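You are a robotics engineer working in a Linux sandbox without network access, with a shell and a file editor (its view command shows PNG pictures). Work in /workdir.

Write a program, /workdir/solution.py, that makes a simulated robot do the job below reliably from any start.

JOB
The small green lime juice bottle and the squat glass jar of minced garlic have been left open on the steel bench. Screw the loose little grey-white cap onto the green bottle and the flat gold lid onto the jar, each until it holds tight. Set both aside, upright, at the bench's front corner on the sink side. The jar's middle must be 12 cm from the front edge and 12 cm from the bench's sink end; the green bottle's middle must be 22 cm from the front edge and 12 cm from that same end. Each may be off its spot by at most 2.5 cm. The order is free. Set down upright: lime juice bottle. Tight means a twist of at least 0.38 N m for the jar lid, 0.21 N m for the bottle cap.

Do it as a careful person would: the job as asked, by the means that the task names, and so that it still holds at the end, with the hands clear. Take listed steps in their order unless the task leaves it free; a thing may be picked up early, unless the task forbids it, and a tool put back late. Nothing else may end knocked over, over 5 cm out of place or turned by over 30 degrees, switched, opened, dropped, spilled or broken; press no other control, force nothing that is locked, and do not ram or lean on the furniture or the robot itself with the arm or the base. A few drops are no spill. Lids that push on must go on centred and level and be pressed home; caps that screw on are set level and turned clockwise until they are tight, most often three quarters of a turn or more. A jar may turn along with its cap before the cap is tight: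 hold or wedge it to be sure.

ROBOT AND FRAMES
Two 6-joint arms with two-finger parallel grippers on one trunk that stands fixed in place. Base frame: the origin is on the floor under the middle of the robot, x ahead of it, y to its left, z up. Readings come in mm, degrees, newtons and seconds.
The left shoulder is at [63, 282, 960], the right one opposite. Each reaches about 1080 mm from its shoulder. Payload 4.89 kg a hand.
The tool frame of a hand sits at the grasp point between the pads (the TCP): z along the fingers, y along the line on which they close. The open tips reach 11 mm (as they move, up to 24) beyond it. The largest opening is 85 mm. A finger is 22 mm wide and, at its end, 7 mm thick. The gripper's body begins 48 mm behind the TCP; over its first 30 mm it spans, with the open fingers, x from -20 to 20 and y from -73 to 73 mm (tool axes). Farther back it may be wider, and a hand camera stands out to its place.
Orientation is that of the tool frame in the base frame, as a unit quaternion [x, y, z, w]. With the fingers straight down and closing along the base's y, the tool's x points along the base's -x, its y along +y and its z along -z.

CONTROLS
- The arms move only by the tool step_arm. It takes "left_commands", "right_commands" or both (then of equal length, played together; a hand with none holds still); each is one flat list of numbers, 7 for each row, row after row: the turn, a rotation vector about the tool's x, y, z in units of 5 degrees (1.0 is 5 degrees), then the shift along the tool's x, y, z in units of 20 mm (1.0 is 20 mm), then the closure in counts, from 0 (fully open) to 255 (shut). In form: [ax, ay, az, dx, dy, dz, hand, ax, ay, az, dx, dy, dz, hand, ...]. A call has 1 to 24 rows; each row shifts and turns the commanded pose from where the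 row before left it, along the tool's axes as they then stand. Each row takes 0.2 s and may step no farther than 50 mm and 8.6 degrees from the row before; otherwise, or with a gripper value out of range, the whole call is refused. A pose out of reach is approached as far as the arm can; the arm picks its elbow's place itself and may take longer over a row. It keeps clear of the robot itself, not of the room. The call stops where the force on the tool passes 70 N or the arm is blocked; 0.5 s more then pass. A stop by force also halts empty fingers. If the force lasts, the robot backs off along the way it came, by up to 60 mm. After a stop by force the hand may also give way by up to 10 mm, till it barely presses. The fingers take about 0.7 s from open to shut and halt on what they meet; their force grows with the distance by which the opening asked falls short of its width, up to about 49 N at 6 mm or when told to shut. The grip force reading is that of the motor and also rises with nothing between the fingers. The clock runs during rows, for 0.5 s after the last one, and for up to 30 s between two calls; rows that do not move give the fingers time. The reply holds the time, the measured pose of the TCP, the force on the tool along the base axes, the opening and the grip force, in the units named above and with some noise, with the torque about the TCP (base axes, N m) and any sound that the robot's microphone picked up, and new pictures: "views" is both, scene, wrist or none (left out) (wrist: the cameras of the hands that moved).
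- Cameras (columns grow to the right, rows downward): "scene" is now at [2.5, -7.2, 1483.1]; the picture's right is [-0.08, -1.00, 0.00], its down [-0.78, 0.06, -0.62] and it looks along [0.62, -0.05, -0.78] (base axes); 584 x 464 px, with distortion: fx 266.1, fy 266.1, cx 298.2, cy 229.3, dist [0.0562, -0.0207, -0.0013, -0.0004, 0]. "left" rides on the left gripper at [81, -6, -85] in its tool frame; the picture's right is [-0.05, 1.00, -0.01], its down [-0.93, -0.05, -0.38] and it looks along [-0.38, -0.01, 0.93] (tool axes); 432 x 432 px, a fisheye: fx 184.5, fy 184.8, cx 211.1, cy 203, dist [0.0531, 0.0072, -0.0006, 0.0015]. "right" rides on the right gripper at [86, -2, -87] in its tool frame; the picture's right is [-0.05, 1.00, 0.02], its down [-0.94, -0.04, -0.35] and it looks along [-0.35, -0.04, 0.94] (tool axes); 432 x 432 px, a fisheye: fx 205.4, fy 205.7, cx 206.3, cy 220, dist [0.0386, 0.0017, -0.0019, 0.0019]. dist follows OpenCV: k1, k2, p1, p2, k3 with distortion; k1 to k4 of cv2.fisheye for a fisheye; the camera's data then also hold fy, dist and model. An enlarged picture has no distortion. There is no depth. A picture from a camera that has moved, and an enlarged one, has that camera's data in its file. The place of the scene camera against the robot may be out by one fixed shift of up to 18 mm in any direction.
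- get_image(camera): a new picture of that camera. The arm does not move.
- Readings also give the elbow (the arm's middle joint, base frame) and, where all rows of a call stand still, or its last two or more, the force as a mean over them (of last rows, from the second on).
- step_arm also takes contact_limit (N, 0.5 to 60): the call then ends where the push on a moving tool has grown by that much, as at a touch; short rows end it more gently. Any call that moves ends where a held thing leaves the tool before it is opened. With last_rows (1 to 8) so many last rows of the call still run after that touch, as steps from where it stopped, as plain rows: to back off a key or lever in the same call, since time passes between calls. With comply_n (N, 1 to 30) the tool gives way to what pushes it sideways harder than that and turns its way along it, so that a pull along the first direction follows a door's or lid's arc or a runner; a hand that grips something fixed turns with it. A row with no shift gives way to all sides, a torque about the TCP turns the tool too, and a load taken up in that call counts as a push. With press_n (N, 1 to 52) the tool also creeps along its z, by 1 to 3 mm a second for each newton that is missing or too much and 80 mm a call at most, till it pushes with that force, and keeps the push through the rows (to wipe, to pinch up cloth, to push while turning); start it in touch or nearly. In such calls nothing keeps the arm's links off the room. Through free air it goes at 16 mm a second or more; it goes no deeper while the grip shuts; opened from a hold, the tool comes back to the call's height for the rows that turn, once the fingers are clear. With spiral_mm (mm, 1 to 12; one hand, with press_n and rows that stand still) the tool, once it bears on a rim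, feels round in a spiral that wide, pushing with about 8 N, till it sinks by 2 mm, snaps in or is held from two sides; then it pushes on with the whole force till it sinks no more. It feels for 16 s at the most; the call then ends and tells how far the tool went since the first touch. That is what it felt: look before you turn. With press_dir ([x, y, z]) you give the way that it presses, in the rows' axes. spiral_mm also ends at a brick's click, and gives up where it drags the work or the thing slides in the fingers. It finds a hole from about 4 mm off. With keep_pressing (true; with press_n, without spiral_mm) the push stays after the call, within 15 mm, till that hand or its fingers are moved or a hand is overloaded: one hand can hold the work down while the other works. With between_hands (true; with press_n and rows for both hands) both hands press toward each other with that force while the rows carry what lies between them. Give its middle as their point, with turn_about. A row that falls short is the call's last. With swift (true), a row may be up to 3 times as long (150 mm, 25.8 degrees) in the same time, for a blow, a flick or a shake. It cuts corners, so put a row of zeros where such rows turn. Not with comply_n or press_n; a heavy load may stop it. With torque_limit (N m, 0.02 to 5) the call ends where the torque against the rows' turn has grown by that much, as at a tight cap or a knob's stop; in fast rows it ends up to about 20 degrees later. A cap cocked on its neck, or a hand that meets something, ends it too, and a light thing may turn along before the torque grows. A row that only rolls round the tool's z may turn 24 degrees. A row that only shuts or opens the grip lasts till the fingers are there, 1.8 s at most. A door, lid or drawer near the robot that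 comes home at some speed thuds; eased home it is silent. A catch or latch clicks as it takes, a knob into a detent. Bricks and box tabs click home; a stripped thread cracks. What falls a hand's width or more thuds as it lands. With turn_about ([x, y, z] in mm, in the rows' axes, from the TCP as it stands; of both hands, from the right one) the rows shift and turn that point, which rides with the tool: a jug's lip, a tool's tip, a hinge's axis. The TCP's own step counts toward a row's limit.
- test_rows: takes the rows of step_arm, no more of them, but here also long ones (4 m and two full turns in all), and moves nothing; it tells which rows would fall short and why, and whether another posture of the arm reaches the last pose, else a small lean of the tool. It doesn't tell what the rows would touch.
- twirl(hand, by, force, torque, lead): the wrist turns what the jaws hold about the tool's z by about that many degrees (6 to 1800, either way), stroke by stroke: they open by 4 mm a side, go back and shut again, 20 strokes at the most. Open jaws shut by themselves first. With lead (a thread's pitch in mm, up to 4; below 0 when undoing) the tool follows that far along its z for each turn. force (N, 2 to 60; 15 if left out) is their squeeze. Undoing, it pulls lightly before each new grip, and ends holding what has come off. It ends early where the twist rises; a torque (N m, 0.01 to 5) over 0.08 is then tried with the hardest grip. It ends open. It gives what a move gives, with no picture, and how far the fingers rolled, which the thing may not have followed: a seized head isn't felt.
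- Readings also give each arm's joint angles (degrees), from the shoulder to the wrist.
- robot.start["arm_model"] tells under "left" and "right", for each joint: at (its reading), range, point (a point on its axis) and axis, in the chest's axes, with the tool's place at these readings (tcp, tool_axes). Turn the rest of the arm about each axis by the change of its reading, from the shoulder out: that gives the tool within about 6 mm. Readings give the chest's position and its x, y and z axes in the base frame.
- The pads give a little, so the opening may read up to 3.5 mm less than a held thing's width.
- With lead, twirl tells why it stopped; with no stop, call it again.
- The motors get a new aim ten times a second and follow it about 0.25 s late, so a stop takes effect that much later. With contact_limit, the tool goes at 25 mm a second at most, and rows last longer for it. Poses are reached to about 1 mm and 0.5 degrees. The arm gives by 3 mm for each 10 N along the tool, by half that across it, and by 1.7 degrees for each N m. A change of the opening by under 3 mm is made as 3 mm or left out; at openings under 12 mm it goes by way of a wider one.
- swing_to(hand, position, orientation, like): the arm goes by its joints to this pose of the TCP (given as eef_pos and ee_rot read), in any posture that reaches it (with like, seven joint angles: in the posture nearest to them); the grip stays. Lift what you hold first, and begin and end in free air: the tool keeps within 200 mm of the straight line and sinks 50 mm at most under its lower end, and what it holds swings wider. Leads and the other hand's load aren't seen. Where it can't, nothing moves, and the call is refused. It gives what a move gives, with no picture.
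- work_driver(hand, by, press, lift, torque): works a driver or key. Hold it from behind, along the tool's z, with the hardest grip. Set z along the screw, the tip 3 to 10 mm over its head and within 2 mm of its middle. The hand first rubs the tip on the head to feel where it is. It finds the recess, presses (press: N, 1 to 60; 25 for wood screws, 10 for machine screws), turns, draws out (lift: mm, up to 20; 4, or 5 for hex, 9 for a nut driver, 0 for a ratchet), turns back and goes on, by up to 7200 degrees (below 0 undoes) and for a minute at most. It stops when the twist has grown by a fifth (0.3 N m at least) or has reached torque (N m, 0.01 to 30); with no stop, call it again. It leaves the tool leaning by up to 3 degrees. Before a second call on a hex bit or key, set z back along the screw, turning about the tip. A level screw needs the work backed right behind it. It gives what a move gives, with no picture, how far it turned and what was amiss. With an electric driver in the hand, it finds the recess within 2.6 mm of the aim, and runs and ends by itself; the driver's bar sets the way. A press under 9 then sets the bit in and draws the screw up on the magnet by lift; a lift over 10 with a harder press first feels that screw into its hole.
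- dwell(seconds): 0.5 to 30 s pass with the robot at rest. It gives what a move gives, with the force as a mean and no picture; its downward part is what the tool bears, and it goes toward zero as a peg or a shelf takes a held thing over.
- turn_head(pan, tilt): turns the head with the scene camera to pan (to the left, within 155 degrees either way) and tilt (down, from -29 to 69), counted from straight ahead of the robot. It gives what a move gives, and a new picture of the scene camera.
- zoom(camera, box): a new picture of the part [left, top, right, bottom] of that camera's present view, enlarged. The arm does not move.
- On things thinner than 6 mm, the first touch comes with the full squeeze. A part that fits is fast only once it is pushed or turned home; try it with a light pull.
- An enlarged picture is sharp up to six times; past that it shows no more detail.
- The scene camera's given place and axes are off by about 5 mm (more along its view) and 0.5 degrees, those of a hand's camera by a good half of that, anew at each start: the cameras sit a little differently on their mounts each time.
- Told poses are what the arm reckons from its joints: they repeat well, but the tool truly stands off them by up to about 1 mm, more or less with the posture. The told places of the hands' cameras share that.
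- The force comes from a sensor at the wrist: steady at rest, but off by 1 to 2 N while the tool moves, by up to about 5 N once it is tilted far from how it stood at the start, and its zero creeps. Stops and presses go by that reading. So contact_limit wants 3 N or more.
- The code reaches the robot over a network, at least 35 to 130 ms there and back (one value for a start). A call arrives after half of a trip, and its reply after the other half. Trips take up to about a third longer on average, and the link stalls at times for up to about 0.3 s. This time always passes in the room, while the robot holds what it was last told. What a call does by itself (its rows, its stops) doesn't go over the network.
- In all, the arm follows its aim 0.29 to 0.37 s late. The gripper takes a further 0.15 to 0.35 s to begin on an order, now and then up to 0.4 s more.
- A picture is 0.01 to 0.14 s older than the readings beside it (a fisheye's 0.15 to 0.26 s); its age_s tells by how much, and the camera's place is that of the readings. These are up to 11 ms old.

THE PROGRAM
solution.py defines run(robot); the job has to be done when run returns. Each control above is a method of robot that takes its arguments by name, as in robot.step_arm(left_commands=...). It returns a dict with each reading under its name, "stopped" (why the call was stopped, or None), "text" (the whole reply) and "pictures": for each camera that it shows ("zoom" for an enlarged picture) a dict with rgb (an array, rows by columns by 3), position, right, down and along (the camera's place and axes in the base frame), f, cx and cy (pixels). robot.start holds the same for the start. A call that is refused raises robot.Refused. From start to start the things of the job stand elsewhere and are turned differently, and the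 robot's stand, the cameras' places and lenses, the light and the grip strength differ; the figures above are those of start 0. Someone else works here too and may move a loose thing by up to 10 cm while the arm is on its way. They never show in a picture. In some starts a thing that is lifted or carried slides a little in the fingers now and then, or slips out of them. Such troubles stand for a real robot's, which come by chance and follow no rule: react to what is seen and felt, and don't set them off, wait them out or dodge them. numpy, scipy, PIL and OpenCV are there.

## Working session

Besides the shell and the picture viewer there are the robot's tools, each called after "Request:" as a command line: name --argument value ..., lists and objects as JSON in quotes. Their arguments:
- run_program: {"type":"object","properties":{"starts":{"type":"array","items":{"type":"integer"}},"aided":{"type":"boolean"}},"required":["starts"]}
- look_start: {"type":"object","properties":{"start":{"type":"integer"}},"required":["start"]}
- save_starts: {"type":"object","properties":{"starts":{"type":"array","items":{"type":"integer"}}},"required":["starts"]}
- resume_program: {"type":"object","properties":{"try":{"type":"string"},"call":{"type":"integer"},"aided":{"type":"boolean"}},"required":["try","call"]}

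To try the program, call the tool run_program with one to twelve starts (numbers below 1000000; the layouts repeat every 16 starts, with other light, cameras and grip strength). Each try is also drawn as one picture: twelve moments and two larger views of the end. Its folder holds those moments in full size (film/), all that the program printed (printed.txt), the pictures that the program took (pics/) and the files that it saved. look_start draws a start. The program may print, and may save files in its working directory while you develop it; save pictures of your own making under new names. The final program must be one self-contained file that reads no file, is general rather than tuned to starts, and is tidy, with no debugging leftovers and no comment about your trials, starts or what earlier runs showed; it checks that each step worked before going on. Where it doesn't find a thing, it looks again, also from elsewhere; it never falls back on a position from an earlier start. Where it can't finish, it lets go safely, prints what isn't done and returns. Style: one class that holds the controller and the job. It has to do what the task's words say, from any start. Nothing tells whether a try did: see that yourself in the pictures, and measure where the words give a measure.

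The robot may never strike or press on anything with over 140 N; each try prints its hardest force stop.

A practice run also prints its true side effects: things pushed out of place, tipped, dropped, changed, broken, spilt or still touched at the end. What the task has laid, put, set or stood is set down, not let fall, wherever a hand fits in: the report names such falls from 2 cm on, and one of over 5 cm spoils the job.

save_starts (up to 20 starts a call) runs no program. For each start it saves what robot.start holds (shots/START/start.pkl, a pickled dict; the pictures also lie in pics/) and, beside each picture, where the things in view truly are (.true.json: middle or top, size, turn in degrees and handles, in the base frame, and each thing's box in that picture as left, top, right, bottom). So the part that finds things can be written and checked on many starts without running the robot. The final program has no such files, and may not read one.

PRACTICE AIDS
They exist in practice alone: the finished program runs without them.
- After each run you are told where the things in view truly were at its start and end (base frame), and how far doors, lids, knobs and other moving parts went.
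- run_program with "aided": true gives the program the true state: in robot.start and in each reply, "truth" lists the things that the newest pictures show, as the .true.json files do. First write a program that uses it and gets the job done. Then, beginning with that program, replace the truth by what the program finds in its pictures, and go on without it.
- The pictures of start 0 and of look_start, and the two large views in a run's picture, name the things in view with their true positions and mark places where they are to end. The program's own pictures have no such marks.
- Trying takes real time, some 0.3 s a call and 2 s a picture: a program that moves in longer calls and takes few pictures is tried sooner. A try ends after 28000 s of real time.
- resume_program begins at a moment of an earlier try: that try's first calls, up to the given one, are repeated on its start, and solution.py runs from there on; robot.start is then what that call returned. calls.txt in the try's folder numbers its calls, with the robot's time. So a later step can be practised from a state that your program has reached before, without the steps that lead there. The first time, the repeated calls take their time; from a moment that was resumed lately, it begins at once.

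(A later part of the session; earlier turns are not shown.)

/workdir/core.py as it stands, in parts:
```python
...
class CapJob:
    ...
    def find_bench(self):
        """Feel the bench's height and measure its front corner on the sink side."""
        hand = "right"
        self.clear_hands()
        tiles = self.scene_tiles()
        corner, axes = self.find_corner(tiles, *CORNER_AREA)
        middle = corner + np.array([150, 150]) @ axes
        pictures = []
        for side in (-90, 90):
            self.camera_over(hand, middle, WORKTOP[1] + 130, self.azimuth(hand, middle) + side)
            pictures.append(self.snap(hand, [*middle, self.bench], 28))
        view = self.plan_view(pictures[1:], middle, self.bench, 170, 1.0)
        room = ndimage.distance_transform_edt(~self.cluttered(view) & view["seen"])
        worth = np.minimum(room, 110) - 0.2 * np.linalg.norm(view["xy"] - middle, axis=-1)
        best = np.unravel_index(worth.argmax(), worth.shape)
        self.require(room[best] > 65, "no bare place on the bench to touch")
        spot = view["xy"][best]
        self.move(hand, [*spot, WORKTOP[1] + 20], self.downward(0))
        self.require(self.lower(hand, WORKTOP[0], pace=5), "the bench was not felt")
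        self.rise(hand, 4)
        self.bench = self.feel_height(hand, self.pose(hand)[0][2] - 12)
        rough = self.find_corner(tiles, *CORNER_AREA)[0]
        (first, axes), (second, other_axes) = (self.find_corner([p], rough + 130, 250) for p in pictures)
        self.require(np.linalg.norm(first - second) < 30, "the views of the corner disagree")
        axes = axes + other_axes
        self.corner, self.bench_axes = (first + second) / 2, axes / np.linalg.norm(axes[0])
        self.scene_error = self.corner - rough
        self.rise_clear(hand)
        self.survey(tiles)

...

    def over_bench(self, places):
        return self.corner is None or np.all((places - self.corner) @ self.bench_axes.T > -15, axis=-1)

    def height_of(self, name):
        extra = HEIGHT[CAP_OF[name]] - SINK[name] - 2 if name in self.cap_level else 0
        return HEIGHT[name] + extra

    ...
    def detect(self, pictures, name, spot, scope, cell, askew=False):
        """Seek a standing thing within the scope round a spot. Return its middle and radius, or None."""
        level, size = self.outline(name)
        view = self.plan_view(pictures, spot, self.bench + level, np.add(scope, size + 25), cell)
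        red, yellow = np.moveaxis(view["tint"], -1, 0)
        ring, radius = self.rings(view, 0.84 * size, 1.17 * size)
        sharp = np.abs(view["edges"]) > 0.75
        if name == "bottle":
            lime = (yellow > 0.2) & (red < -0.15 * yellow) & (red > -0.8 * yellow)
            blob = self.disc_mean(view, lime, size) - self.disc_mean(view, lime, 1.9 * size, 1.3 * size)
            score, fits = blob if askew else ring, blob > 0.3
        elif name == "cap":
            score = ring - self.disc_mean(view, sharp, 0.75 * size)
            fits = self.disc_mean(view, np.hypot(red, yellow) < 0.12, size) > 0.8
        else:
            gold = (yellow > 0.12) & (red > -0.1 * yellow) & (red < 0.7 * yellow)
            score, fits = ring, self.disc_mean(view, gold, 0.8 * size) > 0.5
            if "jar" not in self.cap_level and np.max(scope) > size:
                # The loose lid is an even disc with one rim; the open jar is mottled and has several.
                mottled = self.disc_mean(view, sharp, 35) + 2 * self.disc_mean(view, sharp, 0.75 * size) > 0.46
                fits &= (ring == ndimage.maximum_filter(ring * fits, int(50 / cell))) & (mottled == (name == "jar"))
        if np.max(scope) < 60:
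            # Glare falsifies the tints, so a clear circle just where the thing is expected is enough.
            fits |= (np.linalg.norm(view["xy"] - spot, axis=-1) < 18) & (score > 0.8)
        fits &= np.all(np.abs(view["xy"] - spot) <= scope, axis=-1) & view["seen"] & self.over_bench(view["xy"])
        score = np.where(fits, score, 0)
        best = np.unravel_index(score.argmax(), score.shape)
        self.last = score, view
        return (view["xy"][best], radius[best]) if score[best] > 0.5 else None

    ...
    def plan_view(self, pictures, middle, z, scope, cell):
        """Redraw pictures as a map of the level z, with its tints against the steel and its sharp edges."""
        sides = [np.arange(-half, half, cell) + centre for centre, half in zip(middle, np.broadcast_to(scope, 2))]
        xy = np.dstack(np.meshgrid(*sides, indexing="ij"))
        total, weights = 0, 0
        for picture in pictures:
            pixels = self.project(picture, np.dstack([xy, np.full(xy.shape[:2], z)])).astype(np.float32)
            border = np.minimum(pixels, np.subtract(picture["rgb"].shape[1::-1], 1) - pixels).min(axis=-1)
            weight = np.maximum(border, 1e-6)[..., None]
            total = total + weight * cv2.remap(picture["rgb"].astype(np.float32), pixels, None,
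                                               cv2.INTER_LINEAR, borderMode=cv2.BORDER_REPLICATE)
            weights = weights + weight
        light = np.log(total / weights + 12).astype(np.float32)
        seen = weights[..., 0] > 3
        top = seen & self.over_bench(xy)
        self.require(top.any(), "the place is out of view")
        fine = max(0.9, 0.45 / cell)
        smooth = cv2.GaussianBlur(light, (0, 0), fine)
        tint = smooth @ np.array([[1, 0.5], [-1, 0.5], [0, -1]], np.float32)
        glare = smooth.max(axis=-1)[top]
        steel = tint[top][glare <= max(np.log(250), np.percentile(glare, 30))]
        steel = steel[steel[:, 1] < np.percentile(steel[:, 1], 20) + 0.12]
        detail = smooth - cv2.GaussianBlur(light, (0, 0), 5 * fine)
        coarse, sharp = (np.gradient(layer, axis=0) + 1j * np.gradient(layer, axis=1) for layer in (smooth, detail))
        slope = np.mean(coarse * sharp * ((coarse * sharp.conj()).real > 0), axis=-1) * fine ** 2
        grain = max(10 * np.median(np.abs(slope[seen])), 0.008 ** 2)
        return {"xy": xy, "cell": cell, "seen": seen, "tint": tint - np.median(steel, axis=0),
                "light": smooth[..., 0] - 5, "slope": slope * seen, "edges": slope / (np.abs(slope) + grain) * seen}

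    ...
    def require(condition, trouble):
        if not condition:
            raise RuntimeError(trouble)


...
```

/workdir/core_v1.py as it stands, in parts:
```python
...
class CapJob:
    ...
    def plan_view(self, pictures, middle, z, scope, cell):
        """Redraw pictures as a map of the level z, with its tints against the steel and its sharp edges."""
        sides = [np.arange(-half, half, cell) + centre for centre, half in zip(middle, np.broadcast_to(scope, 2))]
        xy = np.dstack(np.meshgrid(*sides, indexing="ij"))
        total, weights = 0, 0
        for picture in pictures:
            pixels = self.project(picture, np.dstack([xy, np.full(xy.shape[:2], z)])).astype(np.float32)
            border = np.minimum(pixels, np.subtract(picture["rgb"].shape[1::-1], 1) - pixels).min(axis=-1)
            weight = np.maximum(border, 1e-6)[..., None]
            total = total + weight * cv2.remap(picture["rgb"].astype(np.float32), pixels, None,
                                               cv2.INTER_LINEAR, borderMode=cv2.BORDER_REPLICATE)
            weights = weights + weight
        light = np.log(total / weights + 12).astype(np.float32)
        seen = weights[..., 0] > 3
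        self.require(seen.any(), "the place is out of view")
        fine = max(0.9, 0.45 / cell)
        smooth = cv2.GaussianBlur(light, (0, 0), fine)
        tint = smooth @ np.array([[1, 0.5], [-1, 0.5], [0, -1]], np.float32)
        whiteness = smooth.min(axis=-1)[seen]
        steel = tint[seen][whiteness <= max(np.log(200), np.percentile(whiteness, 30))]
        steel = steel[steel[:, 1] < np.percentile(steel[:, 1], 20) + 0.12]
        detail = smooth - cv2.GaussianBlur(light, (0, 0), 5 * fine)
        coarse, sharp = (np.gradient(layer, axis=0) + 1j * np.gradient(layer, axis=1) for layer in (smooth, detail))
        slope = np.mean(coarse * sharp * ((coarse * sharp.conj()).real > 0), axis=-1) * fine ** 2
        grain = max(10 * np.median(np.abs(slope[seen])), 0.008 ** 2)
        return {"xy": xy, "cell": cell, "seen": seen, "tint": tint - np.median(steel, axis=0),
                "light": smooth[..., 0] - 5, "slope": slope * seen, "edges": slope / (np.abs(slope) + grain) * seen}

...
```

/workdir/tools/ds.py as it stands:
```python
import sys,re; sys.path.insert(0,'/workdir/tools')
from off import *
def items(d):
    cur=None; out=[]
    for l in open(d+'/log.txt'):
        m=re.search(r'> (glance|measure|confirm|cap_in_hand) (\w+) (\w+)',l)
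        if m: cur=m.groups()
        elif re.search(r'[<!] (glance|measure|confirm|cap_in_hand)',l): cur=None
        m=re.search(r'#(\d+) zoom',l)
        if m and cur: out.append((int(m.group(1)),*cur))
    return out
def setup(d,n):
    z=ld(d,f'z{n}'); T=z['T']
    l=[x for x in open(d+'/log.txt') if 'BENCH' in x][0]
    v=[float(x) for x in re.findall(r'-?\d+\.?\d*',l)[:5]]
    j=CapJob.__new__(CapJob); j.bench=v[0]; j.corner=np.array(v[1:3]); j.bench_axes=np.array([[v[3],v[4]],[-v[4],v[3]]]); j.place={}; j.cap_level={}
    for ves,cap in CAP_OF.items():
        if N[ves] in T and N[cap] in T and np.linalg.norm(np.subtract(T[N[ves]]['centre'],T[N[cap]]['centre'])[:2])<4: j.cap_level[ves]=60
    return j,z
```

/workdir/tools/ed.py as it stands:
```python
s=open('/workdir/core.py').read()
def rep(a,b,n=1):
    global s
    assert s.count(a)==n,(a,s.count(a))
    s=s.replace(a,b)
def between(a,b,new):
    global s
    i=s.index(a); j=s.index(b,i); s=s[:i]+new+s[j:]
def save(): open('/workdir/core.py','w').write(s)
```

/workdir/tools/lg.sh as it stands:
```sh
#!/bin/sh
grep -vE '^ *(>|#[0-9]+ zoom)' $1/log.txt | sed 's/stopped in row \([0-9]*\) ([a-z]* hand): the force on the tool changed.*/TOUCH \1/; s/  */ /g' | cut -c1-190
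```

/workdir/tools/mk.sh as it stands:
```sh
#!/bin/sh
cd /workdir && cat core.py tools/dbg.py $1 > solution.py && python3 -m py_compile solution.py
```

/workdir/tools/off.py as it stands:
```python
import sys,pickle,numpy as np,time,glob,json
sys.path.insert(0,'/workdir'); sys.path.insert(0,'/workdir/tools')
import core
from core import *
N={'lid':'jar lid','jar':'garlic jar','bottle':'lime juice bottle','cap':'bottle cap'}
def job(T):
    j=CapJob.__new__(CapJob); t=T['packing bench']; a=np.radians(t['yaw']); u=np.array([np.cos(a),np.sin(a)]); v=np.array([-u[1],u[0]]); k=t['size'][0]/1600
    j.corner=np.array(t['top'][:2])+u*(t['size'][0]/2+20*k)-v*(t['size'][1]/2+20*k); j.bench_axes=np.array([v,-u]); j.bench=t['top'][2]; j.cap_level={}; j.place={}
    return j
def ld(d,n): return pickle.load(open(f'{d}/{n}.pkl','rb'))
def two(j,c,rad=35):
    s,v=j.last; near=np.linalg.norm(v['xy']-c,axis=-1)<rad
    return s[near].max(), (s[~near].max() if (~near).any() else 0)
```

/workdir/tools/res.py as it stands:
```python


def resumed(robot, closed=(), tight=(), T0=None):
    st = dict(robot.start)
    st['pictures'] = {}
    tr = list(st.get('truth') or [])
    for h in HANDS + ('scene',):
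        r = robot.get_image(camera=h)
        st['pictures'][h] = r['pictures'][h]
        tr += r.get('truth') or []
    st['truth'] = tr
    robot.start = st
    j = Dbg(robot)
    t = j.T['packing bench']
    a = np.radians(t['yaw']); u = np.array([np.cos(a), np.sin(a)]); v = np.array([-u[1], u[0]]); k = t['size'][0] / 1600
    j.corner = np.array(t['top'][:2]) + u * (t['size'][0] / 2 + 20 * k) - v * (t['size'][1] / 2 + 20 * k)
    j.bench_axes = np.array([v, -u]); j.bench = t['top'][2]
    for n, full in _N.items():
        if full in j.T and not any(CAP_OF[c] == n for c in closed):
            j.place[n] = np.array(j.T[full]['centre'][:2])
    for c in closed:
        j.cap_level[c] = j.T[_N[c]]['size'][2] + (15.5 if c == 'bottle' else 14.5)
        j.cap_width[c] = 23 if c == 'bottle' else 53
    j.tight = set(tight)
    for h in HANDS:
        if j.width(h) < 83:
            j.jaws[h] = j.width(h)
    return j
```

Request:
run_program --starts '[30,36,39,40,41,42,43,44,45,46,47,48]' --aided true

```text
start 30: the program ran to its end; ended at 1576 s after 848 calls; force stops 0; side effects: none; picture: runs/021_start30/film.png
truly, at the start (base frame, mm): lime juice bottle middle [683.0, 136.0, 924.0], turned -152.0 degrees; garlic jar middle [631.0, 40.0, 904.0], turned -11.0 degrees; packing bench top [956.0, 325.0, 881.0], turned -88.0 degrees; bottle cap middle [676.0, 307.0, 892.0], turned -83.0 degrees; jar lid middle [694.0, -125.0, 886.0], turned -122.0 degrees
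truly, at the end (base frame, mm): lime juice bottle middle [684.0, 136.0, 924.0], turned -152.0 degrees; garlic jar middle [632.0, 42.0, 904.0], turned -11.0 degrees; packing bench top [956.0, 325.0, 881.0], turned -88.0 degrees
truly, parts that move: top supply cabinet drawer slides from 0 (shut) to 462 (open) mm: 0 at the start, 0 to 0 on the way, 0 at the end; second supply cabinet drawer slides from 0 (shut) to 462 (open) mm: 0 at the start, 0 to 0 on the way, 0 at the end; returned clamshell lid turns from 0 (shut) to 150 (open) degrees: -0 at the start, -0 to -0 on the way, -0 at the end; empty clamshell lid turns from 0 (shut) to 150 (open) degrees: -0 at the start, -0 to -0 on the way, -0 at the end
Trouble: the place is out of view
Trouble: the place is out of view
Trouble: the place is out of view
Trouble: the place is out of view
Trouble: the place is out of view
Trouble: the place is out of view
Trouble: the place is out of view
Trouble: the place is out of view
Trouble: the place is out of view
Trouble: the place is out of view
Trouble: the place is out of view
Trouble: the place is out of view
Trouble: the place is out of view
Trouble: the place is out of view
Trouble: the place is out of view
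Trouble: the place is out of view
Trouble: the place is out of view
Trouble: the place is out of view
Trouble: the place is out of view
Trouble: the place is out of view
Trouble: the place is out of view
Trouble: the place is out of view
Trouble: the place is out of view
Trouble: the place is out of view
Trouble: the place is out of view
Trouble: the place is out of view
Trouble: the place is out of view
Trouble: the place is out of view
Not done: the jar is not closed tight; the bottle is not closed tight; the jar is not on its spot; the bottle is not on its spot
calls 848 t 1576.3 cpu 58 [] {'jar': [680.82, -363.13], 'bottle': [780.75, -359.43]}

start 36: the program ran to its end; ended at 1432 s after 834 calls; force stops 0; side effects: none; picture: runs/021_start36/film.png
truly, at the start (base frame, mm): lime juice bottle middle [650.0, 271.0, 946.0], turned -173.0 degrees; garlic jar middle [584.0, 86.0, 927.0], turned 70.0 degrees; packing bench top [905.0, 356.0, 904.0], turned -89.0 degrees; bottle cap middle [620.0, 338.0, 915.0], turned -136.0 degrees; jar lid middle [623.0, -99.0, 909.0], turned -102.0 degrees; returned clamshell lid middle [835.0, 412.0, 969.0], turned to -0.0 degrees (shut 0.0, open 150.0); mouldy strawberry middle [815.0, 389.0, 921.0], turned -157.0 degrees; strawberry middle [838.0, 364.0, 923.0], turned 26.0 degrees; strawberry middle [796.0, 450.0, 923.0], turned 27.0 degrees; stirring paddle middle [790.0, -3.0, 908.0], turned -89.0 degrees; returned clamshell middle [835.0, 412.0, 928.0], turned -63.0 degrees
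truly, at the end (base frame, mm): lime juice bottle middle [650.0, 271.0, 946.0], turned -173.0 degrees; garlic jar middle [591.0, -11.0, 927.0], turned 70.0 degrees; packing bench top [905.0, 356.0, 904.0], turned -89.0 degrees; bottle cap middle [620.0, 338.0, 915.0], turned -137.0 degrees
truly, parts that move: returned clamshell lid turns from 0 (shut) to 150 (open) degrees: -0 at the start, -0 to -0 on the way, -0 at the end; top supply cabinet drawer slides from 0 (shut) to 475 (open) mm: 0 at the start, 0 to 0 on the way, 0 at the end; second supply cabinet drawer slides from 0 (shut) to 475 (open) mm: 0 at the start, 0 to 0 on the way, 0 at the end; empty clamshell lid turns from 0 (shut) to 150 (open) degrees: -0 at the start, -0 to -0 on the way, -0 at the end
Trouble: the fingers felt nothing
Trouble: the place is out of view
Trouble: the place is out of view
Trouble: the place is out of view
Trouble: the place is out of view
Trouble: the place is out of view
Trouble: the place is out of view
Trouble: the place is out of view
Trouble: the place is out of view
Trouble: the place is out of view
Trouble: the place is out of view
Trouble: the place is out of view
Trouble: the place is out of view
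Trouble: the place is out of view
Trouble: the place is out of view
Trouble: the place is out of view
Trouble: the place is out of view
Trouble: the place is out of view
Trouble: the place is out of view
Trouble: the place is out of view
Trouble: the place is out of view
Trouble: the place is out of view
Trouble: the place is out of view
Trouble: the place is out of view
Trouble: the place is out of view
Trouble: the place is out of view
Trouble: the place is out of view
Trouble: the place is out of view
Not done: the jar is not closed tight; the bottle is not closed tight; the jar is not on its spot; the bottle is not on its spot
calls 834 t 1432.0 cpu 60 [] {'jar': [606.08, -350.88], 'bottle': [706.05, -348.48]}

start 39: the program ran to its end; ended at 1541 s after 830 calls; force stops 0; side effects: none; picture: runs/021_start39/film.png
truly, at the start (base frame, mm): lime juice bottle middle [600.0, 180.0, 933.0], turned 125.0 degrees; garlic jar middle [735.0, 131.0, 915.0], turned 90.0 degrees; packing bench top [973.0, 408.0, 891.0], turned -88.0 degrees; bottle cap middle [698.0, 388.0, 902.0], turned -58.0 degrees; jar lid middle [721.0, -64.0, 897.0], turned -97.0 degrees
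truly, at the end (base frame, mm): lime juice bottle middle [601.0, 180.0, 933.0], turned 125.0 degrees; garlic jar middle [686.0, 90.0, 915.0], turned 90.0 degrees; packing bench top [973.0, 408.0, 891.0], turned -88.0 degrees; bottle cap middle [699.0, 393.0, 902.0], turned -59.0 degrees
truly, parts that move: top supply cabinet drawer slides from 0 (shut) to 475 (open) mm: 0 at the start, 0 to 0 on the way, 0 at the end; second supply cabinet drawer slides from 0 (shut) to 475 (open) mm: 0 at the start, 0 to 0 on the way, 0 at the end; returned clamshell lid turns from 0 (shut) to 150 (open) degrees: -0 at the start, -0 to -0 on the way, -0 at the end; empty clamshell lid turns from 0 (shut) to 150 (open) degrees: -0 at the start, -0 to -0 on the way, -0 at the end
Trouble: the fingers felt nothing
Trouble: the place is out of view
Trouble: the place is out of view
Trouble: the place is out of view
Trouble: the place is out of view
Trouble: the place is out of view
Trouble: the place is out of view
Trouble: the place is out of view
Trouble: the place is out of view
Trouble: the place is out of view
Trouble: the place is out of view
Trouble: the place is out of view
Trouble: the place is out of view
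Trouble: the place is out of view
Trouble: the place is out of view
Trouble: the place is out of view
Trouble: the place is out of view
Trouble: the place is out of view
Trouble: the place is out of view
Trouble: the place is out of view
Trouble: the place is out of view
Trouble: the place is out of view
Trouble: the place is out of view
Trouble: the place is out of view
Trouble: the place is out of view
Trouble: the place is out of view
Trouble: the place is out of view
Trouble: the place is out of view
Not done: the jar is not closed tight; the bottle is not closed tight; the jar is not on its spot; the bottle is not on its spot
calls 830 t 1541.0 cpu 59 [] {'jar': [689.2, -307.23], 'bottle': [789.08, -302.43]}

start 40: the program ran to its end; ended at 1503 s after 844 calls; force stops 0; side effects: none; picture: runs/021_start40/film.png
truly, at the start (base frame, mm): lime juice bottle middle [548.0, 206.0, 953.0], turned 89.0 degrees; garlic jar middle [663.0, 156.0, 933.0], turned 49.0 degrees; bottle cap middle [679.0, 333.0, 921.0], turned -82.0 degrees; jar lid middle [654.0, -107.0, 914.0], turned -37.0 degrees; strawberry middle [876.0, 332.0, 928.0], turned -32.0 degrees; returned clamshell lid middle [915.0, 360.0, 976.0], turned to -0.0 degrees (shut 0.0, open 150.0); mouldy strawberry middle [884.0, 364.0, 926.0], turned 145.0 degrees; strawberry middle [905.0, 306.0, 927.0], turned 151.0 degrees; returned clamshell middle [915.0, 360.0, 934.0], turned -121.0 degrees; strawberry middle [926.0, 414.0, 928.0], turned -30.0 degrees; strawberry middle [939.0, 352.0, 928.0], turned -31.0 degrees; stirring paddle middle [787.0, 7.0, 913.0], turned -41.0 degrees
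truly, at the end (base frame, mm): lime juice bottle middle [548.0, 206.0, 953.0], turned 89.0 degrees; garlic jar middle [665.0, 155.0, 933.0], turned 49.0 degrees; packing bench top [961.0, 336.0, 909.0], turned -92.0 degrees; bottle cap middle [679.0, 333.0, 921.0], turned -82.0 degrees
truly, parts that move: returned clamshell lid turns from 0 (shut) to 150 (open) degrees: -0 at the start, -0 to -0 on the way, -0 at the end; top supply cabinet drawer slides from 0 (shut) to 475 (open) mm: 0 at the start, 0 to 0 on the way, 0 at the end; second supply cabinet drawer slides from 0 (shut) to 475 (open) mm: 0 at the start, 0 to 0 on the way, 0 at the end; empty clamshell lid turns from 0 (shut) to 150 (open) degrees: -0 at the start, -0 to -0 on the way, -0 at the end
Trouble: the place is out of view
Trouble: the place is out of view
Trouble: the place is out of view
Trouble: the place is out of view
Trouble: the place is out of view
Trouble: the place is out of view
Trouble: the place is out of view
Trouble: the place is out of view
Trouble: the place is out of view
Trouble: the place is out of view
Trouble: the place is out of view
Trouble: the place is out of view
Trouble: the place is out of view
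Trouble: the place is out of view
Trouble: the place is out of view
Trouble: the place is out of view
Trouble: the place is out of view
Trouble: the place is out of view
Trouble: the place is out of view
Trouble: the place is out of view
Trouble: the place is out of view
Trouble: the place is out of view
Trouble: the place is out of view
Trouble: the place is out of view
Trouble: the place is out of view
Trouble: the place is out of view
Trouble: the place is out of view
Trouble: the place is out of view
Not done: the jar is not closed tight; the bottle is not closed tight; the jar is not on its spot; the bottle is not on its spot
calls 844 t 1502.7 cpu 58 [] {'jar': [623.29, -351.6], 'bottle': [723.24, -354.65]}

start 41: the program ran to its end; ended at 1622 s after 848 calls; force stops 0; side effects: none; picture: runs/021_start41/film.png
truly, at the start (base frame, mm): lime juice bottle middle [810.0, 244.0, 964.0], turned 147.0 degrees; garlic jar middle [685.0, 189.0, 942.0], turned -174.0 degrees; packing bench top [978.0, 410.0, 918.0], turned -88.0 degrees; bottle cap middle [690.0, 411.0, 930.0], turned -106.0 degrees; jar lid middle [693.0, -64.0, 924.0], turned -140.0 degrees
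truly, at the end (base frame, mm): lime juice bottle middle [810.0, 244.0, 964.0], turned 147.0 degrees; garlic jar middle [686.0, 189.0, 942.0], turned -174.0 degrees; packing bench top [978.0, 410.0, 918.0], turned -88.0 degrees; bottle cap middle [689.0, 411.0, 930.0], turned -105.0 degrees
truly, parts that move: top supply cabinet drawer slides from 0 (shut) to 489 (open) mm: 0 at the start, 0 to 0 on the way, 0 at the end; second supply cabinet drawer slides from 0 (shut) to 489 (open) mm: 0 at the start, 0 to 0 on the way, 0 at the end; returned clamshell lid turns from 0 (shut) to 150 (open) degrees: -0 at the start, -0 to -0 on the way, -0 at the end; empty clamshell lid turns from 0 (shut) to 150 (open) degrees: -0 at the start, -0 to -0 on the way, -0 at the end
Trouble: the place is out of view
Trouble: the place is out of view
Trouble: the place is out of view
Trouble: the place is out of view
Trouble: the place is out of view
Trouble: the place is out of view
Trouble: the place is out of view
Trouble: the place is out of view
Trouble: the place is out of view
Trouble: the place is out of view
Trouble: the place is out of view
Trouble: the place is out of view
Trouble: the place is out of view
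Trouble: the place is out of view
Trouble: the place is out of view
Trouble: the place is out of view
Trouble: the place is out of view
Trouble: the place is out of view
Trouble: the place is out of view
Trouble: the place is out of view
Trouble: the place is out of view
Trouble: the place is out of view
Trouble: the place is out of view
Trouble: the place is out of view
Trouble: the place is out of view
Trouble: the place is out of view
Trouble: the place is out of view
Trouble: the place is out of view
Not done: the jar is not closed tight; the bottle is not closed tight; the jar is not on its spot; the bottle is not on its spot
calls 848 t 1621.8 cpu 60 [] {'jar': [683.52, -328.68], 'bottle': [783.45, -324.76]}

start 42: the program ran to its end; ended at 1547 s after 843 calls; force stops 0; side effects: none; picture: runs/021_start42/film.png
truly, at the start (base frame, mm): lime juice bottle middle [757.0, 385.0, 941.0], turned 136.0 degrees; garlic jar middle [757.0, 262.0, 921.0], turned -122.0 degrees; packing bench top [937.0, 460.0, 897.0], turned -86.0 degrees; bottle cap middle [666.0, 439.0, 909.0], turned -44.0 degrees; jar lid middle [678.0, -7.0, 902.0], turned -32.0 degrees; strawberry middle [864.0, 449.0, 916.0], turned -22.0 degrees; returned clamshell lid middle [898.0, 484.0, 966.0], turned to -0.0 degrees (shut 0.0, open 150.0); mouldy strawberry middle [867.0, 483.0, 914.0], turned 155.0 degrees; strawberry middle [897.0, 429.0, 916.0], turned 160.0 degrees; returned clamshell middle [898.0, 484.0, 923.0], turned -111.0 degrees; strawberry middle [899.0, 539.0, 916.0], turned -21.0 degrees
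truly, at the end (base frame, mm): lime juice bottle middle [758.0, 385.0, 941.0], turned 136.0 degrees; garlic jar middle [757.0, 261.0, 921.0], turned -121.0 degrees; packing bench top [937.0, 460.0, 897.0], turned -86.0 degrees; bottle cap middle [666.0, 442.0, 909.0], turned -45.0 degrees
truly, parts that move: returned clamshell lid turns from 0 (shut) to 150 (open) degrees: -0 at the start, -0 to -0 on the way, -0 at the end; top supply cabinet drawer slides from 0 (shut) to 475 (open) mm: 0 at the start, 0 to 0 on the way, 0 at the end; second supply cabinet drawer slides from 0 (shut) to 475 (open) mm: 0 at the start, 0 to 0 on the way, 0 at the end; empty clamshell lid turns from 0 (shut) to 150 (open) degrees: -0 at the start, -0 to -0 on the way, -0 at the end
Trouble: the place is out of view
Trouble: the place is out of view
Trouble: the place is out of view
Trouble: the place is out of view
Trouble: the place is out of view
Trouble: the place is out of view
Trouble: the place is out of view
Trouble: the place is out of view
Trouble: the place is out of view
Trouble: the place is out of view
Trouble: the place is out of view
Trouble: the place is out of view
Trouble: the place is out of view
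Trouble: the place is out of view
Trouble: the place is out of view
Trouble: the place is out of view
Trouble: the place is out of view
Trouble: the place is out of view
Trouble: the place is out of view
Trouble: the place is out of view
Trouble: the place is out of view
Trouble: the place is out of view
Trouble: the place is out of view
Trouble: the place is out of view
Trouble: the place is out of view
Trouble: the place is out of view
Trouble: the place is out of view
Trouble: the place is out of view
Not done: the jar is not closed tight; the bottle is not closed tight; the jar is not on its spot; the bottle is not on its spot
calls 843 t 1546.8 cpu 59 [] {'jar': [683.96, -260.28], 'bottle': [783.58, -251.56]}

start 43: the program ran to its end; ended at 1529 s after 848 calls; force stops 0; side effects: none; picture: runs/021_start43/film.png
truly, at the start (base frame, mm): lime juice bottle middle [860.0, 235.0, 962.0], turned -46.0 degrees; garlic jar middle [786.0, -19.0, 942.0], turned -46.0 degrees; jar lid middle [709.0, -110.0, 923.0], turned -104.0 degrees; bottle cap middle [717.0, 333.0, 929.0], turned -91.0 degrees
truly, at the end (base frame, mm): lime juice bottle middle [860.0, 235.0, 962.0], turned -46.0 degrees; garlic jar middle [786.0, -17.0, 942.0], turned -46.0 degrees; packing bench top [1008.0, 339.0, 917.0], turned -91.0 degrees; bottle cap middle [718.0, 336.0, 929.0], turned -92.0 degrees
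truly, parts that move: top supply cabinet drawer slides from 0 (shut) to 487 (open) mm: 0 at the start, 0 to 0 on the way, 0 at the end; second supply cabinet drawer slides from 0 (shut) to 487 (open) mm: 0 at the start, 0 to 0 on the way, 0 at the end; returned clamshell lid turns from 0 (shut) to 150 (open) degrees: -0 at the start, -0 to -0 on the way, -0 at the end; empty clamshell lid turns from 0 (shut) to 150 (open) degrees: -0 at the start, -0 to -0 on the way, -0 at the end
Trouble: the place is out of view
Trouble: the place is out of view
Trouble: the place is out of view
Trouble: the place is out of view
Trouble: the place is out of view
Trouble: the place is out of view
Trouble: the place is out of view
Trouble: the place is out of view
Trouble: the place is out of view
Trouble: the place is out of view
Trouble: the place is out of view
Trouble: the place is out of view
Trouble: the place is out of view
Trouble: the place is out of view
Trouble: the place is out of view
Trouble: the place is out of view
Trouble: the place is out of view
Trouble: the place is out of view
Trouble: the place is out of view
Trouble: the place is out of view
Trouble: the place is out of view
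Trouble: the place is out of view
Trouble: the place is out of view
Trouble: the place is out of view
Trouble: the place is out of view
Trouble: the place is out of view
Trouble: the place is out of view
Trouble: the place is out of view
Not done: the jar is not closed tight; the bottle is not closed tight; the jar is not on its spot; the bottle is not on its spot
calls 848 t 1529.1 cpu 59 [] {'jar': [674.68, -375.65], 'bottle': [774.67, -377.18]}

start 44: the program ran to its end; ended at 1550 s after 825 calls; force stops 0; side effects: none; picture: runs/021_start44/film.png
truly, at the start (base frame, mm): lime juice bottle middle [670.0, 157.0, 979.0], turned 114.0 degrees; garlic jar middle [736.0, 20.0, 962.0], turned 174.0 degrees; packing bench top [976.0, 399.0, 937.0], turned -87.0 degrees; bottle cap middle [697.0, 383.0, 948.0], turned -102.0 degrees; jar lid middle [710.0, -93.0, 943.0], turned -128.0 degrees
truly, at the end (base frame, mm): lime juice bottle middle [670.0, 157.0, 979.0], turned 114.0 degrees; garlic jar middle [712.0, 40.0, 962.0], turned 148.0 degrees; packing bench top [976.0, 399.0, 937.0], turned -87.0 degrees; bottle cap middle [696.0, 379.0, 948.0], turned -102.0 degrees
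truly, parts that move: top supply cabinet drawer slides from 0 (shut) to 490 (open) mm: 0 at the start, 0 to 0 on the way, 0 at the end; second supply cabinet drawer slides from 0 (shut) to 490 (open) mm: 0 at the start, 0 to 0 on the way, 0 at the end; returned clamshell lid turns from 0 (shut) to 150 (open) degrees: -0 at the start, -0 to -0 on the way, -0 at the end; empty clamshell lid turns from 0 (shut) to 150 (open) degrees: -0 at the start, -0 to -0 on the way, -0 at the end
Trouble: the fingers felt nothing
Trouble: the jar is no longer where it was
Trouble: the place is out of view
Trouble: the place is out of view
Trouble: the place is out of view
Trouble: the place is out of view
Trouble: the place is out of view
Trouble: the place is out of view
Trouble: the place is out of view
Trouble: the place is out of view
Trouble: the place is out of view
Trouble: the place is out of view
Trouble: the place is out of view
Trouble: the place is out of view
Trouble: the place is out of view
Trouble: the place is out of view
Trouble: the place is out of view
Trouble: the place is out of view
Trouble: the place is out of view
Trouble: the place is out of view
Trouble: the place is out of view
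Trouble: the place is out of view
Trouble: the place is out of view
Trouble: the place is out of view
Trouble: the place is out of view
Trouble: the place is out of view
Trouble: the place is out of view
Trouble: the place is out of view
Not done: the jar is not closed tight; the bottle is not closed tight; the jar is not on its spot; the bottle is not on its spot
calls 825 t 1549.6 cpu 60 [] {'jar': [690.53, -342.89], 'bottle': [790.36, -337.0]}

start 45: the program ran to its end; ended at 1558 s after 848 calls; force stops 0; side effects: none; picture: runs/021_start45/film.png
truly, at the start (base frame, mm): lime juice bottle middle [600.0, 121.0, 914.0], turned 152.0 degrees; garlic jar middle [561.0, -119.0, 894.0], turned -103.0 degrees; packing bench top [983.0, 225.0, 872.0], turned -96.0 degrees; jar lid middle [670.0, -165.0, 877.0], turned -134.0 degrees; bottle cap middle [714.0, 261.0, 883.0], turned -67.0 degrees
truly, at the end (base frame, mm): lime juice bottle middle [600.0, 121.0, 914.0], turned 152.0 degrees; garlic jar middle [561.0, -118.0, 894.0], turned -103.0 degrees; packing bench top [983.0, 225.0, 872.0], turned -96.0 degrees
truly, parts that move: top supply cabinet drawer slides from 0 (shut) to 460 (open) mm: 0 at the start, 0 to 0 on the way, 0 at the end; second supply cabinet drawer slides from 0 (shut) to 460 (open) mm: 0 at the start, 0 to 0 on the way, 0 at the end; returned clamshell lid turns from 0 (shut) to 150 (open) degrees: -0 at the start, -0 to -0 on the way, -0 at the end; empty clamshell lid turns from 0 (shut) to 150 (open) degrees: -0 at the start, -0 to -0 on the way, -0 at the end
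Trouble: the place is out of view
Trouble: the place is out of view
Trouble: the place is out of view
Trouble: the place is out of view
Trouble: the place is out of view
Trouble: the place is out of view
Trouble: the place is out of view
Trouble: the place is out of view
Trouble: the place is out of view
Trouble: the place is out of view
Trouble: the place is out of view
Trouble: the place is out of view
Trouble: the place is out of view
Trouble: the place is out of view
Trouble: the place is out of view
Trouble: the place is out of view
Trouble: the place is out of view
Trouble: the place is out of view
Trouble: the place is out of view
Trouble: the place is out of view
Trouble: the place is out of view
Trouble: the place is out of view
Trouble: the place is out of view
Trouble: the place is out of view
Trouble: the place is out of view
Trouble: the place is out of view
Trouble: the place is out of view
Trouble: the place is out of view
Not done: the jar is not closed tight; the bottle is not closed tight; the jar is not on its spot; the bottle is not on its spot
calls 848 t 1558.4 cpu 59 [] {'jar': [614.97, -410.69], 'bottle': [714.38, -421.58]}

start 46: the program ran to its end; ended at 1562 s after 849 calls; force stops 0; side effects: none; picture: runs/021_start46/film.png
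truly, at the start (base frame, mm): lime juice bottle middle [683.0, 135.0, 924.0], turned -152.0 degrees; garlic jar middle [631.0, 40.0, 904.0], turned -11.0 degrees; packing bench top [956.0, 325.0, 881.0], turned -88.0 degrees; jar lid middle [694.0, -125.0, 886.0], turned -122.0 degrees; bottle cap middle [676.0, 307.0, 892.0], turned -83.0 degrees; stirring paddle middle [815.0, -58.0, 885.0], turned -80.0 degrees; sponge middle [903.0, -378.0, 897.0]
truly, at the end (base frame, mm): lime juice bottle middle [685.0, 135.0, 924.0], turned -152.0 degrees; garlic jar middle [632.0, 43.0, 904.0], turned -11.0 degrees; packing bench top [956.0, 325.0, 881.0], turned -88.0 degrees
truly, parts that move: top supply cabinet drawer slides from 0 (shut) to 462 (open) mm: 0 at the start, 0 to 0 on the way, 0 at the end; second supply cabinet drawer slides from 0 (shut) to 462 (open) mm: 0 at the start, 0 to 0 on the way, 0 at the end; returned clamshell lid turns from 0 (shut) to 150 (open) degrees: -0 at the start, -0 to -0 on the way, -0 at the end; empty clamshell lid turns from 0 (shut) to 150 (open) degrees: -0 at the start, -0 to -0 on the way, -0 at the end
Trouble: the place is out of view
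Trouble: the place is out of view
Trouble: the place is out of view
Trouble: the place is out of view
Trouble: the place is out of view
Trouble: the place is out of view
Trouble: the place is out of view
Trouble: the place is out of view
Trouble: the place is out of view
Trouble: the place is out of view
Trouble: the place is out of view
Trouble: the place is out of view
Trouble: the place is out of view
Trouble: the place is out of view
Trouble: the place is out of view
Trouble: the place is out of view
Trouble: the place is out of view
Trouble: the place is out of view
Trouble: the place is out of view
Trouble: the place is out of view
Trouble: the place is out of view
Trouble: the place is out of view
Trouble: the place is out of view
Trouble: the place is out of view
Trouble: the place is out of view
Trouble: the place is out of view
Trouble: the place is out of view
Trouble: the place is out of view
Not done: the jar is not closed tight; the bottle is not closed tight; the jar is not on its spot; the bottle is not on its spot
calls 849 t 1561.5 cpu 59 [] {'jar': [678.68, -364.92], 'bottle': [778.62, -361.65]}

start 47: the program ran to its end; ended at 1465 s after 848 calls; force stops 0; side effects: none; picture: runs/021_start47/film.png
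truly, at the start (base frame, mm): lime juice bottle middle [591.0, 149.0, 945.0], turned -124.0 degrees; garlic jar middle [617.0, -89.0, 928.0], turned -45.0 degrees; packing bench top [956.0, 399.0, 905.0], turned -86.0 degrees
truly, at the end (base frame, mm): lime juice bottle middle [591.0, 149.0, 945.0], turned -124.0 degrees; garlic jar middle [618.0, -87.0, 928.0], turned -45.0 degrees; packing bench top [956.0, 399.0, 905.0], turned -86.0 degrees; bottle cap middle [690.0, 375.0, 916.0], turned -136.0 degrees
truly, parts that move: top supply cabinet drawer slides from 0 (shut) to 475 (open) mm: 0 at the start, 0 to 0 on the way, 0 at the end; second supply cabinet drawer slides from 0 (shut) to 475 (open) mm: 0 at the start, 0 to 0 on the way, 0 at the end; returned clamshell lid turns from 0 (shut) to 150 (open) degrees: -0 at the start, -0 to -0 on the way, -0 at the end; empty clamshell lid turns from 0 (shut) to 150 (open) degrees: -0 at the start, -0 to -0 on the way, -0 at the end
Trouble: the place is out of view
Trouble: the place is out of view
Trouble: the place is out of view
Trouble: the place is out of view
Trouble: the place is out of view
Trouble: the place is out of view
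Trouble: the place is out of view
Trouble: the place is out of view
Trouble: the place is out of view
Trouble: the place is out of view
Trouble: the place is out of view
Trouble: the place is out of view
Trouble: the place is out of view
Trouble: the place is out of view
Trouble: the place is out of view
Trouble: the place is out of view
Trouble: the place is out of view
Trouble: the place is out of view
Trouble: the place is out of view
Trouble: the place is out of view
Trouble: the place is out of view
Trouble: the place is out of view
Trouble: the place is out of view
Trouble: the place is out of view
Trouble: the place is out of view
Trouble: the place is out of view
Trouble: the place is out of view
Trouble: the place is out of view
Not done: the jar is not closed tight; the bottle is not closed tight; the jar is not on its spot; the bottle is not on its spot
calls 848 t 1464.8 cpu 59 [] {'jar': [701.79, -322.54], 'bottle': [801.5, -314.91]}

start 48: the program ran to its end; ended at 1463 s after 827 calls; force stops 0; side effects: none; picture: runs/021_start48/film.png
truly, at the start (base frame, mm): lime juice bottle middle [576.0, 268.0, 920.0], turned 132.0 degrees; garlic jar middle [741.0, 53.0, 899.0], turned -125.0 degrees; packing bench top [894.0, 429.0, 877.0], turned -86.0 degrees; bottle cap middle [615.0, 404.0, 888.0], turned -63.0 degrees; jar lid middle [666.0, -27.0, 882.0], turned -37.0 degrees
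truly, at the end (base frame, mm): lime juice bottle middle [578.0, 268.0, 920.0], turned 132.0 degrees; garlic jar middle [725.0, 116.0, 899.0], turned -124.0 degrees; packing bench top [894.0, 429.0, 877.0], turned -86.0 degrees; bottle cap middle [615.0, 408.0, 888.0], turned -62.0 degrees
truly, parts that move: top supply cabinet drawer slides from 0 (shut) to 465 (open) mm: 0 at the start, 0 to 0 on the way, 0 at the end; second supply cabinet drawer slides from 0 (shut) to 465 (open) mm: 0 at the start, 0 to 0 on the way, 0 at the end; returned clamshell lid turns from 0 (shut) to 150 (open) degrees: -0 at the start, -0 to -0 on the way, -0 at the end; empty clamshell lid turns from 0 (shut) to 150 (open) degrees: -0 at the start, -0 to -0 on the way, -0 at the end
Trouble: the fingers felt nothing
Trouble: the place is out of view
Trouble: the place is out of view
Trouble: the place is out of view
Trouble: the place is out of view
Trouble: the place is out of view
Trouble: the place is out of view
Trouble: the place is out of view
Trouble: the place is out of view
Trouble: the place is out of view
Trouble: the place is out of view
Trouble: the place is out of view
Trouble: the place is out of view
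Trouble: the place is out of view
Trouble: the place is out of view
Trouble: the place is out of view
Trouble: the place is out of view
Trouble: the place is out of view
Trouble: the place is out of view
Trouble: the place is out of view
Trouble: the place is out of view
Trouble: the place is out of view
Trouble: the place is out of view
Trouble: the place is out of view
Trouble: the place is out of view
Trouble: the place is out of view
Trouble: the place is out of view
Trouble: the place is out of view
Not done: the jar is not closed tight; the bottle is not closed tight; the jar is not on its spot; the bottle is not on its spot
calls 827 t 1462.4 cpu 59 [] {'jar': [646.48, -273.8], 'bottle': [746.14, -265.52]}
```

```bash
cd /workdir && PYTHONPATH=tools python3 - <<'E'
from ed import *
rep('''        top = seen & self.over_bench(xy)
        self.require(top.any(), "the place is out of view")
''','''        self.require(seen.any(), "the place is out of view")
''')
rep('''        glare = smooth.max(axis=-1)[top]
        steel = tint[top][''','''        glare = smooth.max(axis=-1)[seen]
        steel = tint[seen][''')
between("    def over_bench","    def height_of","")
rep(''' & view["seen"] & self.over_bench(view["xy"])
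''',''' & view["seen"]
        fits &= np.all((view["xy"] - self.corner) @ self.bench_axes.T > -15, axis=-1)
''')
save()
E
tools/mk.sh
tools/lg.sh runs/021_start44 | grep -v 'T bottle' | grep -m1 -B32 'put_cap_on.*jar is no longer' | cut -c1-150
```

```text
 #24 t52 r 11 [430.5, -482.7, 1229.9] yaw 0.1 F [-0.3, 0.3, -0.2] M [-0.02, -0.04, -0.01] w 85.2 
 #25 t55 l 11 [717.6, 463.2, 1097.0] yaw 86.6 F [-0.5, -0.2, 0.0] M [0.02, -0.09, 0.01] w 85.2 
 < glance left cap True place [696.79 384.6 ] err [-0.21, 1.6]
 < find cap place [696.79 384.6 ] err [-0.21, 1.6]
 < gather jar right place [736.19 22.4 ] err [0.19, 2.4]
 #27 t59 l 11 [429.9, 483.0, 1229.8] yaw 0.1 F [-0.2, 0.4, 0.5] M [-0.06, -0.04, -0.01] w 85.2 
 #28 t62 r 13 [778.3, -43.2, 1095.5] yaw -56.7 F [-0.7, 0.2, -0.6] M [-0.02, -0.11, 0.0] w 85.2 
 < glance right jar True place [733.59 24.6 ] err [-2.41, 4.6]
 #30 t64 r 1 [775.9, -41.2, 1095.7] yaw -56.8 F [-0.3, -0.3, -0.6] M [0.06, -0.06, -0.01] w 85.2 
 < measure right jar [733.14 24.11] place [733.59 24.6 ] err [-2.41, 4.6]
 #32 t69 r 22 [691.5, 90.3, 1096.1] yaw 123.3 F [-0.7, 0.0, -0.5] M [0.02, -0.11, -0.03] w 85.2 
 < measure right jar [736.91 17.41] place [733.59 24.6 ] err [-2.41, 4.6]
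 < pinpoint right jar place [735.02 20.76] err [-0.98, 0.76]
 < sight right jar [735.02 20.76] place [735.02 20.76] err [-0.98, 0.76]
 #34 t72 r 1 [691.3, 90.1, 1095.4] yaw 123.3 F [-0.4, 0.1, -0.1] M [0.0, -0.06, -0.02] w 37.2 
 #35 t74 r 10 [734.7, 21.0, 1095.2] yaw 43.1 F [-0.1, 0.0, 0.2] M [0.0, -0.01, -0.01] w 37.2 
 #36 t76 r 2 [735.1, 21.0, 1025.1] yaw 43.2 F [-0.8, 0.2, 0.0] M [-0.02, -0.11, 0.0] w 37.2 
 T garlic jar [793.0, -11.0, 962.0] yaw 174.0 tilt 0 [937.0, 988.0] 
 #37 t80 r 17 {'contact_limit': 4} [735.1, 21.1, 991.1] yaw 43.2 F [-0.5, -0.3, -0.2] M [0.06, -0.06, -0.01] w 37.2 
 T garlic jar [801.0, -15.0, 962.0] yaw 174.0 tilt 0 [937.0, 988.0] 
 ! feel_rim RuntimeError('the fingers felt nothing')
 ! put_cap_on RuntimeError('the fingers felt nothing')
 #38 t81 r 1 [735.1, 21.2, 991.1] yaw 43.2 F [-0.7, -0.1, 0.2] M [0.01, -0.09, 0.0] w 55.2 
 #39 t83 r 4 [734.8, 20.5, 1096.6] yaw 43.2 F [-0.3, 0.0, 0.2] M [0.02, -0.03, -0.02] w 55.2 
 #40 t86 r 14 [430.2, -483.5, 1229.0] yaw 0.1 F [-0.3, -0.2, -0.3] M [0.03, -0.02, -0.02] w 85.2 
 < clear_hands 
 < gather jar right place [735.02 20.76] err [-65.98, 35.76]
 #41 t90 r 13 [774.6, -41.2, 1095.5] yaw -57.0 F [-0.7, -0.1, -0.7] M [0.03, -0.13, -0.01] w 85.2 
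 < glance right jar False place [735.02 20.76] err [-65.98, 35.76]
 #43 t91 r 1 [775.3, -41.6, 1095.2] yaw -56.9 F [-0.8, -0.1, -0.3] M [0.03, -0.1, 0.0] w 85.2 
 < glance right jar False place [735.02 20.76] err [-65.98, 35.76]
 ! sight RuntimeError('the jar is no longer where it was')
 ! put_cap_on RuntimeError('the jar is no longer where it was')
```

Request:
run_program --starts '[30,36]' --aided true

```text
start 30: the program ran to its end; ended at 569 s after 299 calls; force stops 0; side effects: none; picture: runs/022_start30/film.png
truly, at the start (base frame, mm): lime juice bottle middle [683.0, 136.0, 924.0], turned -152.0 degrees; garlic jar middle [631.0, 40.0, 904.0], turned -11.0 degrees; packing bench top [956.0, 325.0, 881.0], turned -88.0 degrees; bottle cap middle [676.0, 307.0, 892.0], turned -83.0 degrees; jar lid middle [694.0, -125.0, 886.0], turned -122.0 degrees
truly, at the end (base frame, mm): lime juice bottle middle [783.0, -358.0, 924.0], turned 70.0 degrees; garlic jar middle [682.0, -362.0, 904.0], turned -22.0 degrees; packing bench top [956.0, 325.0, 881.0], turned -88.0 degrees; jar lid middle [682.0, -362.0, 925.0], turned 140.0 degrees
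truly, parts that move: top supply cabinet drawer slides from 0 (shut) to 462 (open) mm: 0 at the start, 0 to 0 on the way, 0 at the end; second supply cabinet drawer slides from 0 (shut) to 462 (open) mm: 0 at the start, 0 to 0 on the way, 0 at the end; returned clamshell lid turns from 0 (shut) to 150 (open) degrees: -0 at the start, -0 to -0 on the way, -0 at the end; empty clamshell lid turns from 0 (shut) to 150 (open) degrees: -0 at the start, -0 to -0 on the way, -0 at the end
Trouble: the cap slid in the fingers
Both are closed tight and set aside.
calls 299 t 568.7 cpu 22 ['jar probes 1', 'jar twist 0.65/9', 'bottle probes 2', 'bottle twist 0.36/3'] {'jar': [682.3, -362.08], 'bottle': [782.23, -358.15]}

start 36: the program ran to its end; ended at 725 s after 403 calls; force stops 0; side effects: lime juice tipped; picture: runs/022_start36/film.png
truly, at the start (base frame, mm): lime juice bottle middle [650.0, 271.0, 946.0], turned -173.0 degrees; garlic jar middle [584.0, 86.0, 927.0], turned 70.0 degrees; packing bench top [905.0, 356.0, 904.0], turned -89.0 degrees; bottle cap middle [620.0, 338.0, 915.0], turned -136.0 degrees; jar lid middle [623.0, -99.0, 909.0], turned -102.0 degrees; returned clamshell lid middle [835.0, 412.0, 969.0], turned to -0.0 degrees (shut 0.0, open 150.0); mouldy strawberry middle [815.0, 389.0, 921.0], turned -157.0 degrees; strawberry middle [838.0, 364.0, 923.0], turned 26.0 degrees; strawberry middle [796.0, 450.0, 923.0], turned 27.0 degrees; stirring paddle middle [790.0, -3.0, 908.0], turned -89.0 degrees; returned clamshell middle [835.0, 412.0, 928.0], turned -63.0 degrees
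truly, at the end (base frame, mm): lime juice bottle middle [585.0, 62.0, 928.0], turned -9.0 degrees; garlic jar middle [606.0, -351.0, 927.0], turned 52.0 degrees; packing bench top [905.0, 356.0, 904.0], turned -89.0 degrees; jar lid middle [606.0, -351.0, 949.0], turned 85.0 degrees
truly, parts that move: returned clamshell lid turns from 0 (shut) to 150 (open) degrees: -0 at the start, -0 to -0 on the way, -0 at the end; top supply cabinet drawer slides from 0 (shut) to 475 (open) mm: 0 at the start, 0 to 0 on the way, 0 at the end; second supply cabinet drawer slides from 0 (shut) to 475 (open) mm: 0 at the start, 0 to 0 on the way, 0 at the end; empty clamshell lid turns from 0 (shut) to 150 (open) degrees: -0 at the start, -0 to -0 on the way, -0 at the end
Trouble: the lid slid in the fingers
Trouble: the lid slid in the fingers
Trouble: the bottle slipped out of the fingers
Trouble: the bottle is no longer where it was
Trouble: the bottle is no longer where it was
Trouble: the bottle is no longer where it was
Trouble: the bottle is no longer where it was
Trouble: the bottle is no longer where it was
Trouble: the bottle is no longer where it was
Trouble: the bottle is no longer where it was
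Trouble: the bottle is no longer where it was
Trouble: the bottle is no longer where it was
Trouble: the bottle is no longer where it was
Trouble: the bottle is no longer where it was
Trouble: the bottle is no longer where it was
Trouble: the bottle is no longer where it was
Not done: the bottle is not closed tight; the bottle is not on its spot
calls 403 t 725.3 cpu 31 ['jar probes 2', 'jar twist 0.74/5', 'bottle probes 2'] {'jar': [607.13, -351.91], 'bottle': [707.09, -349.3]}
```

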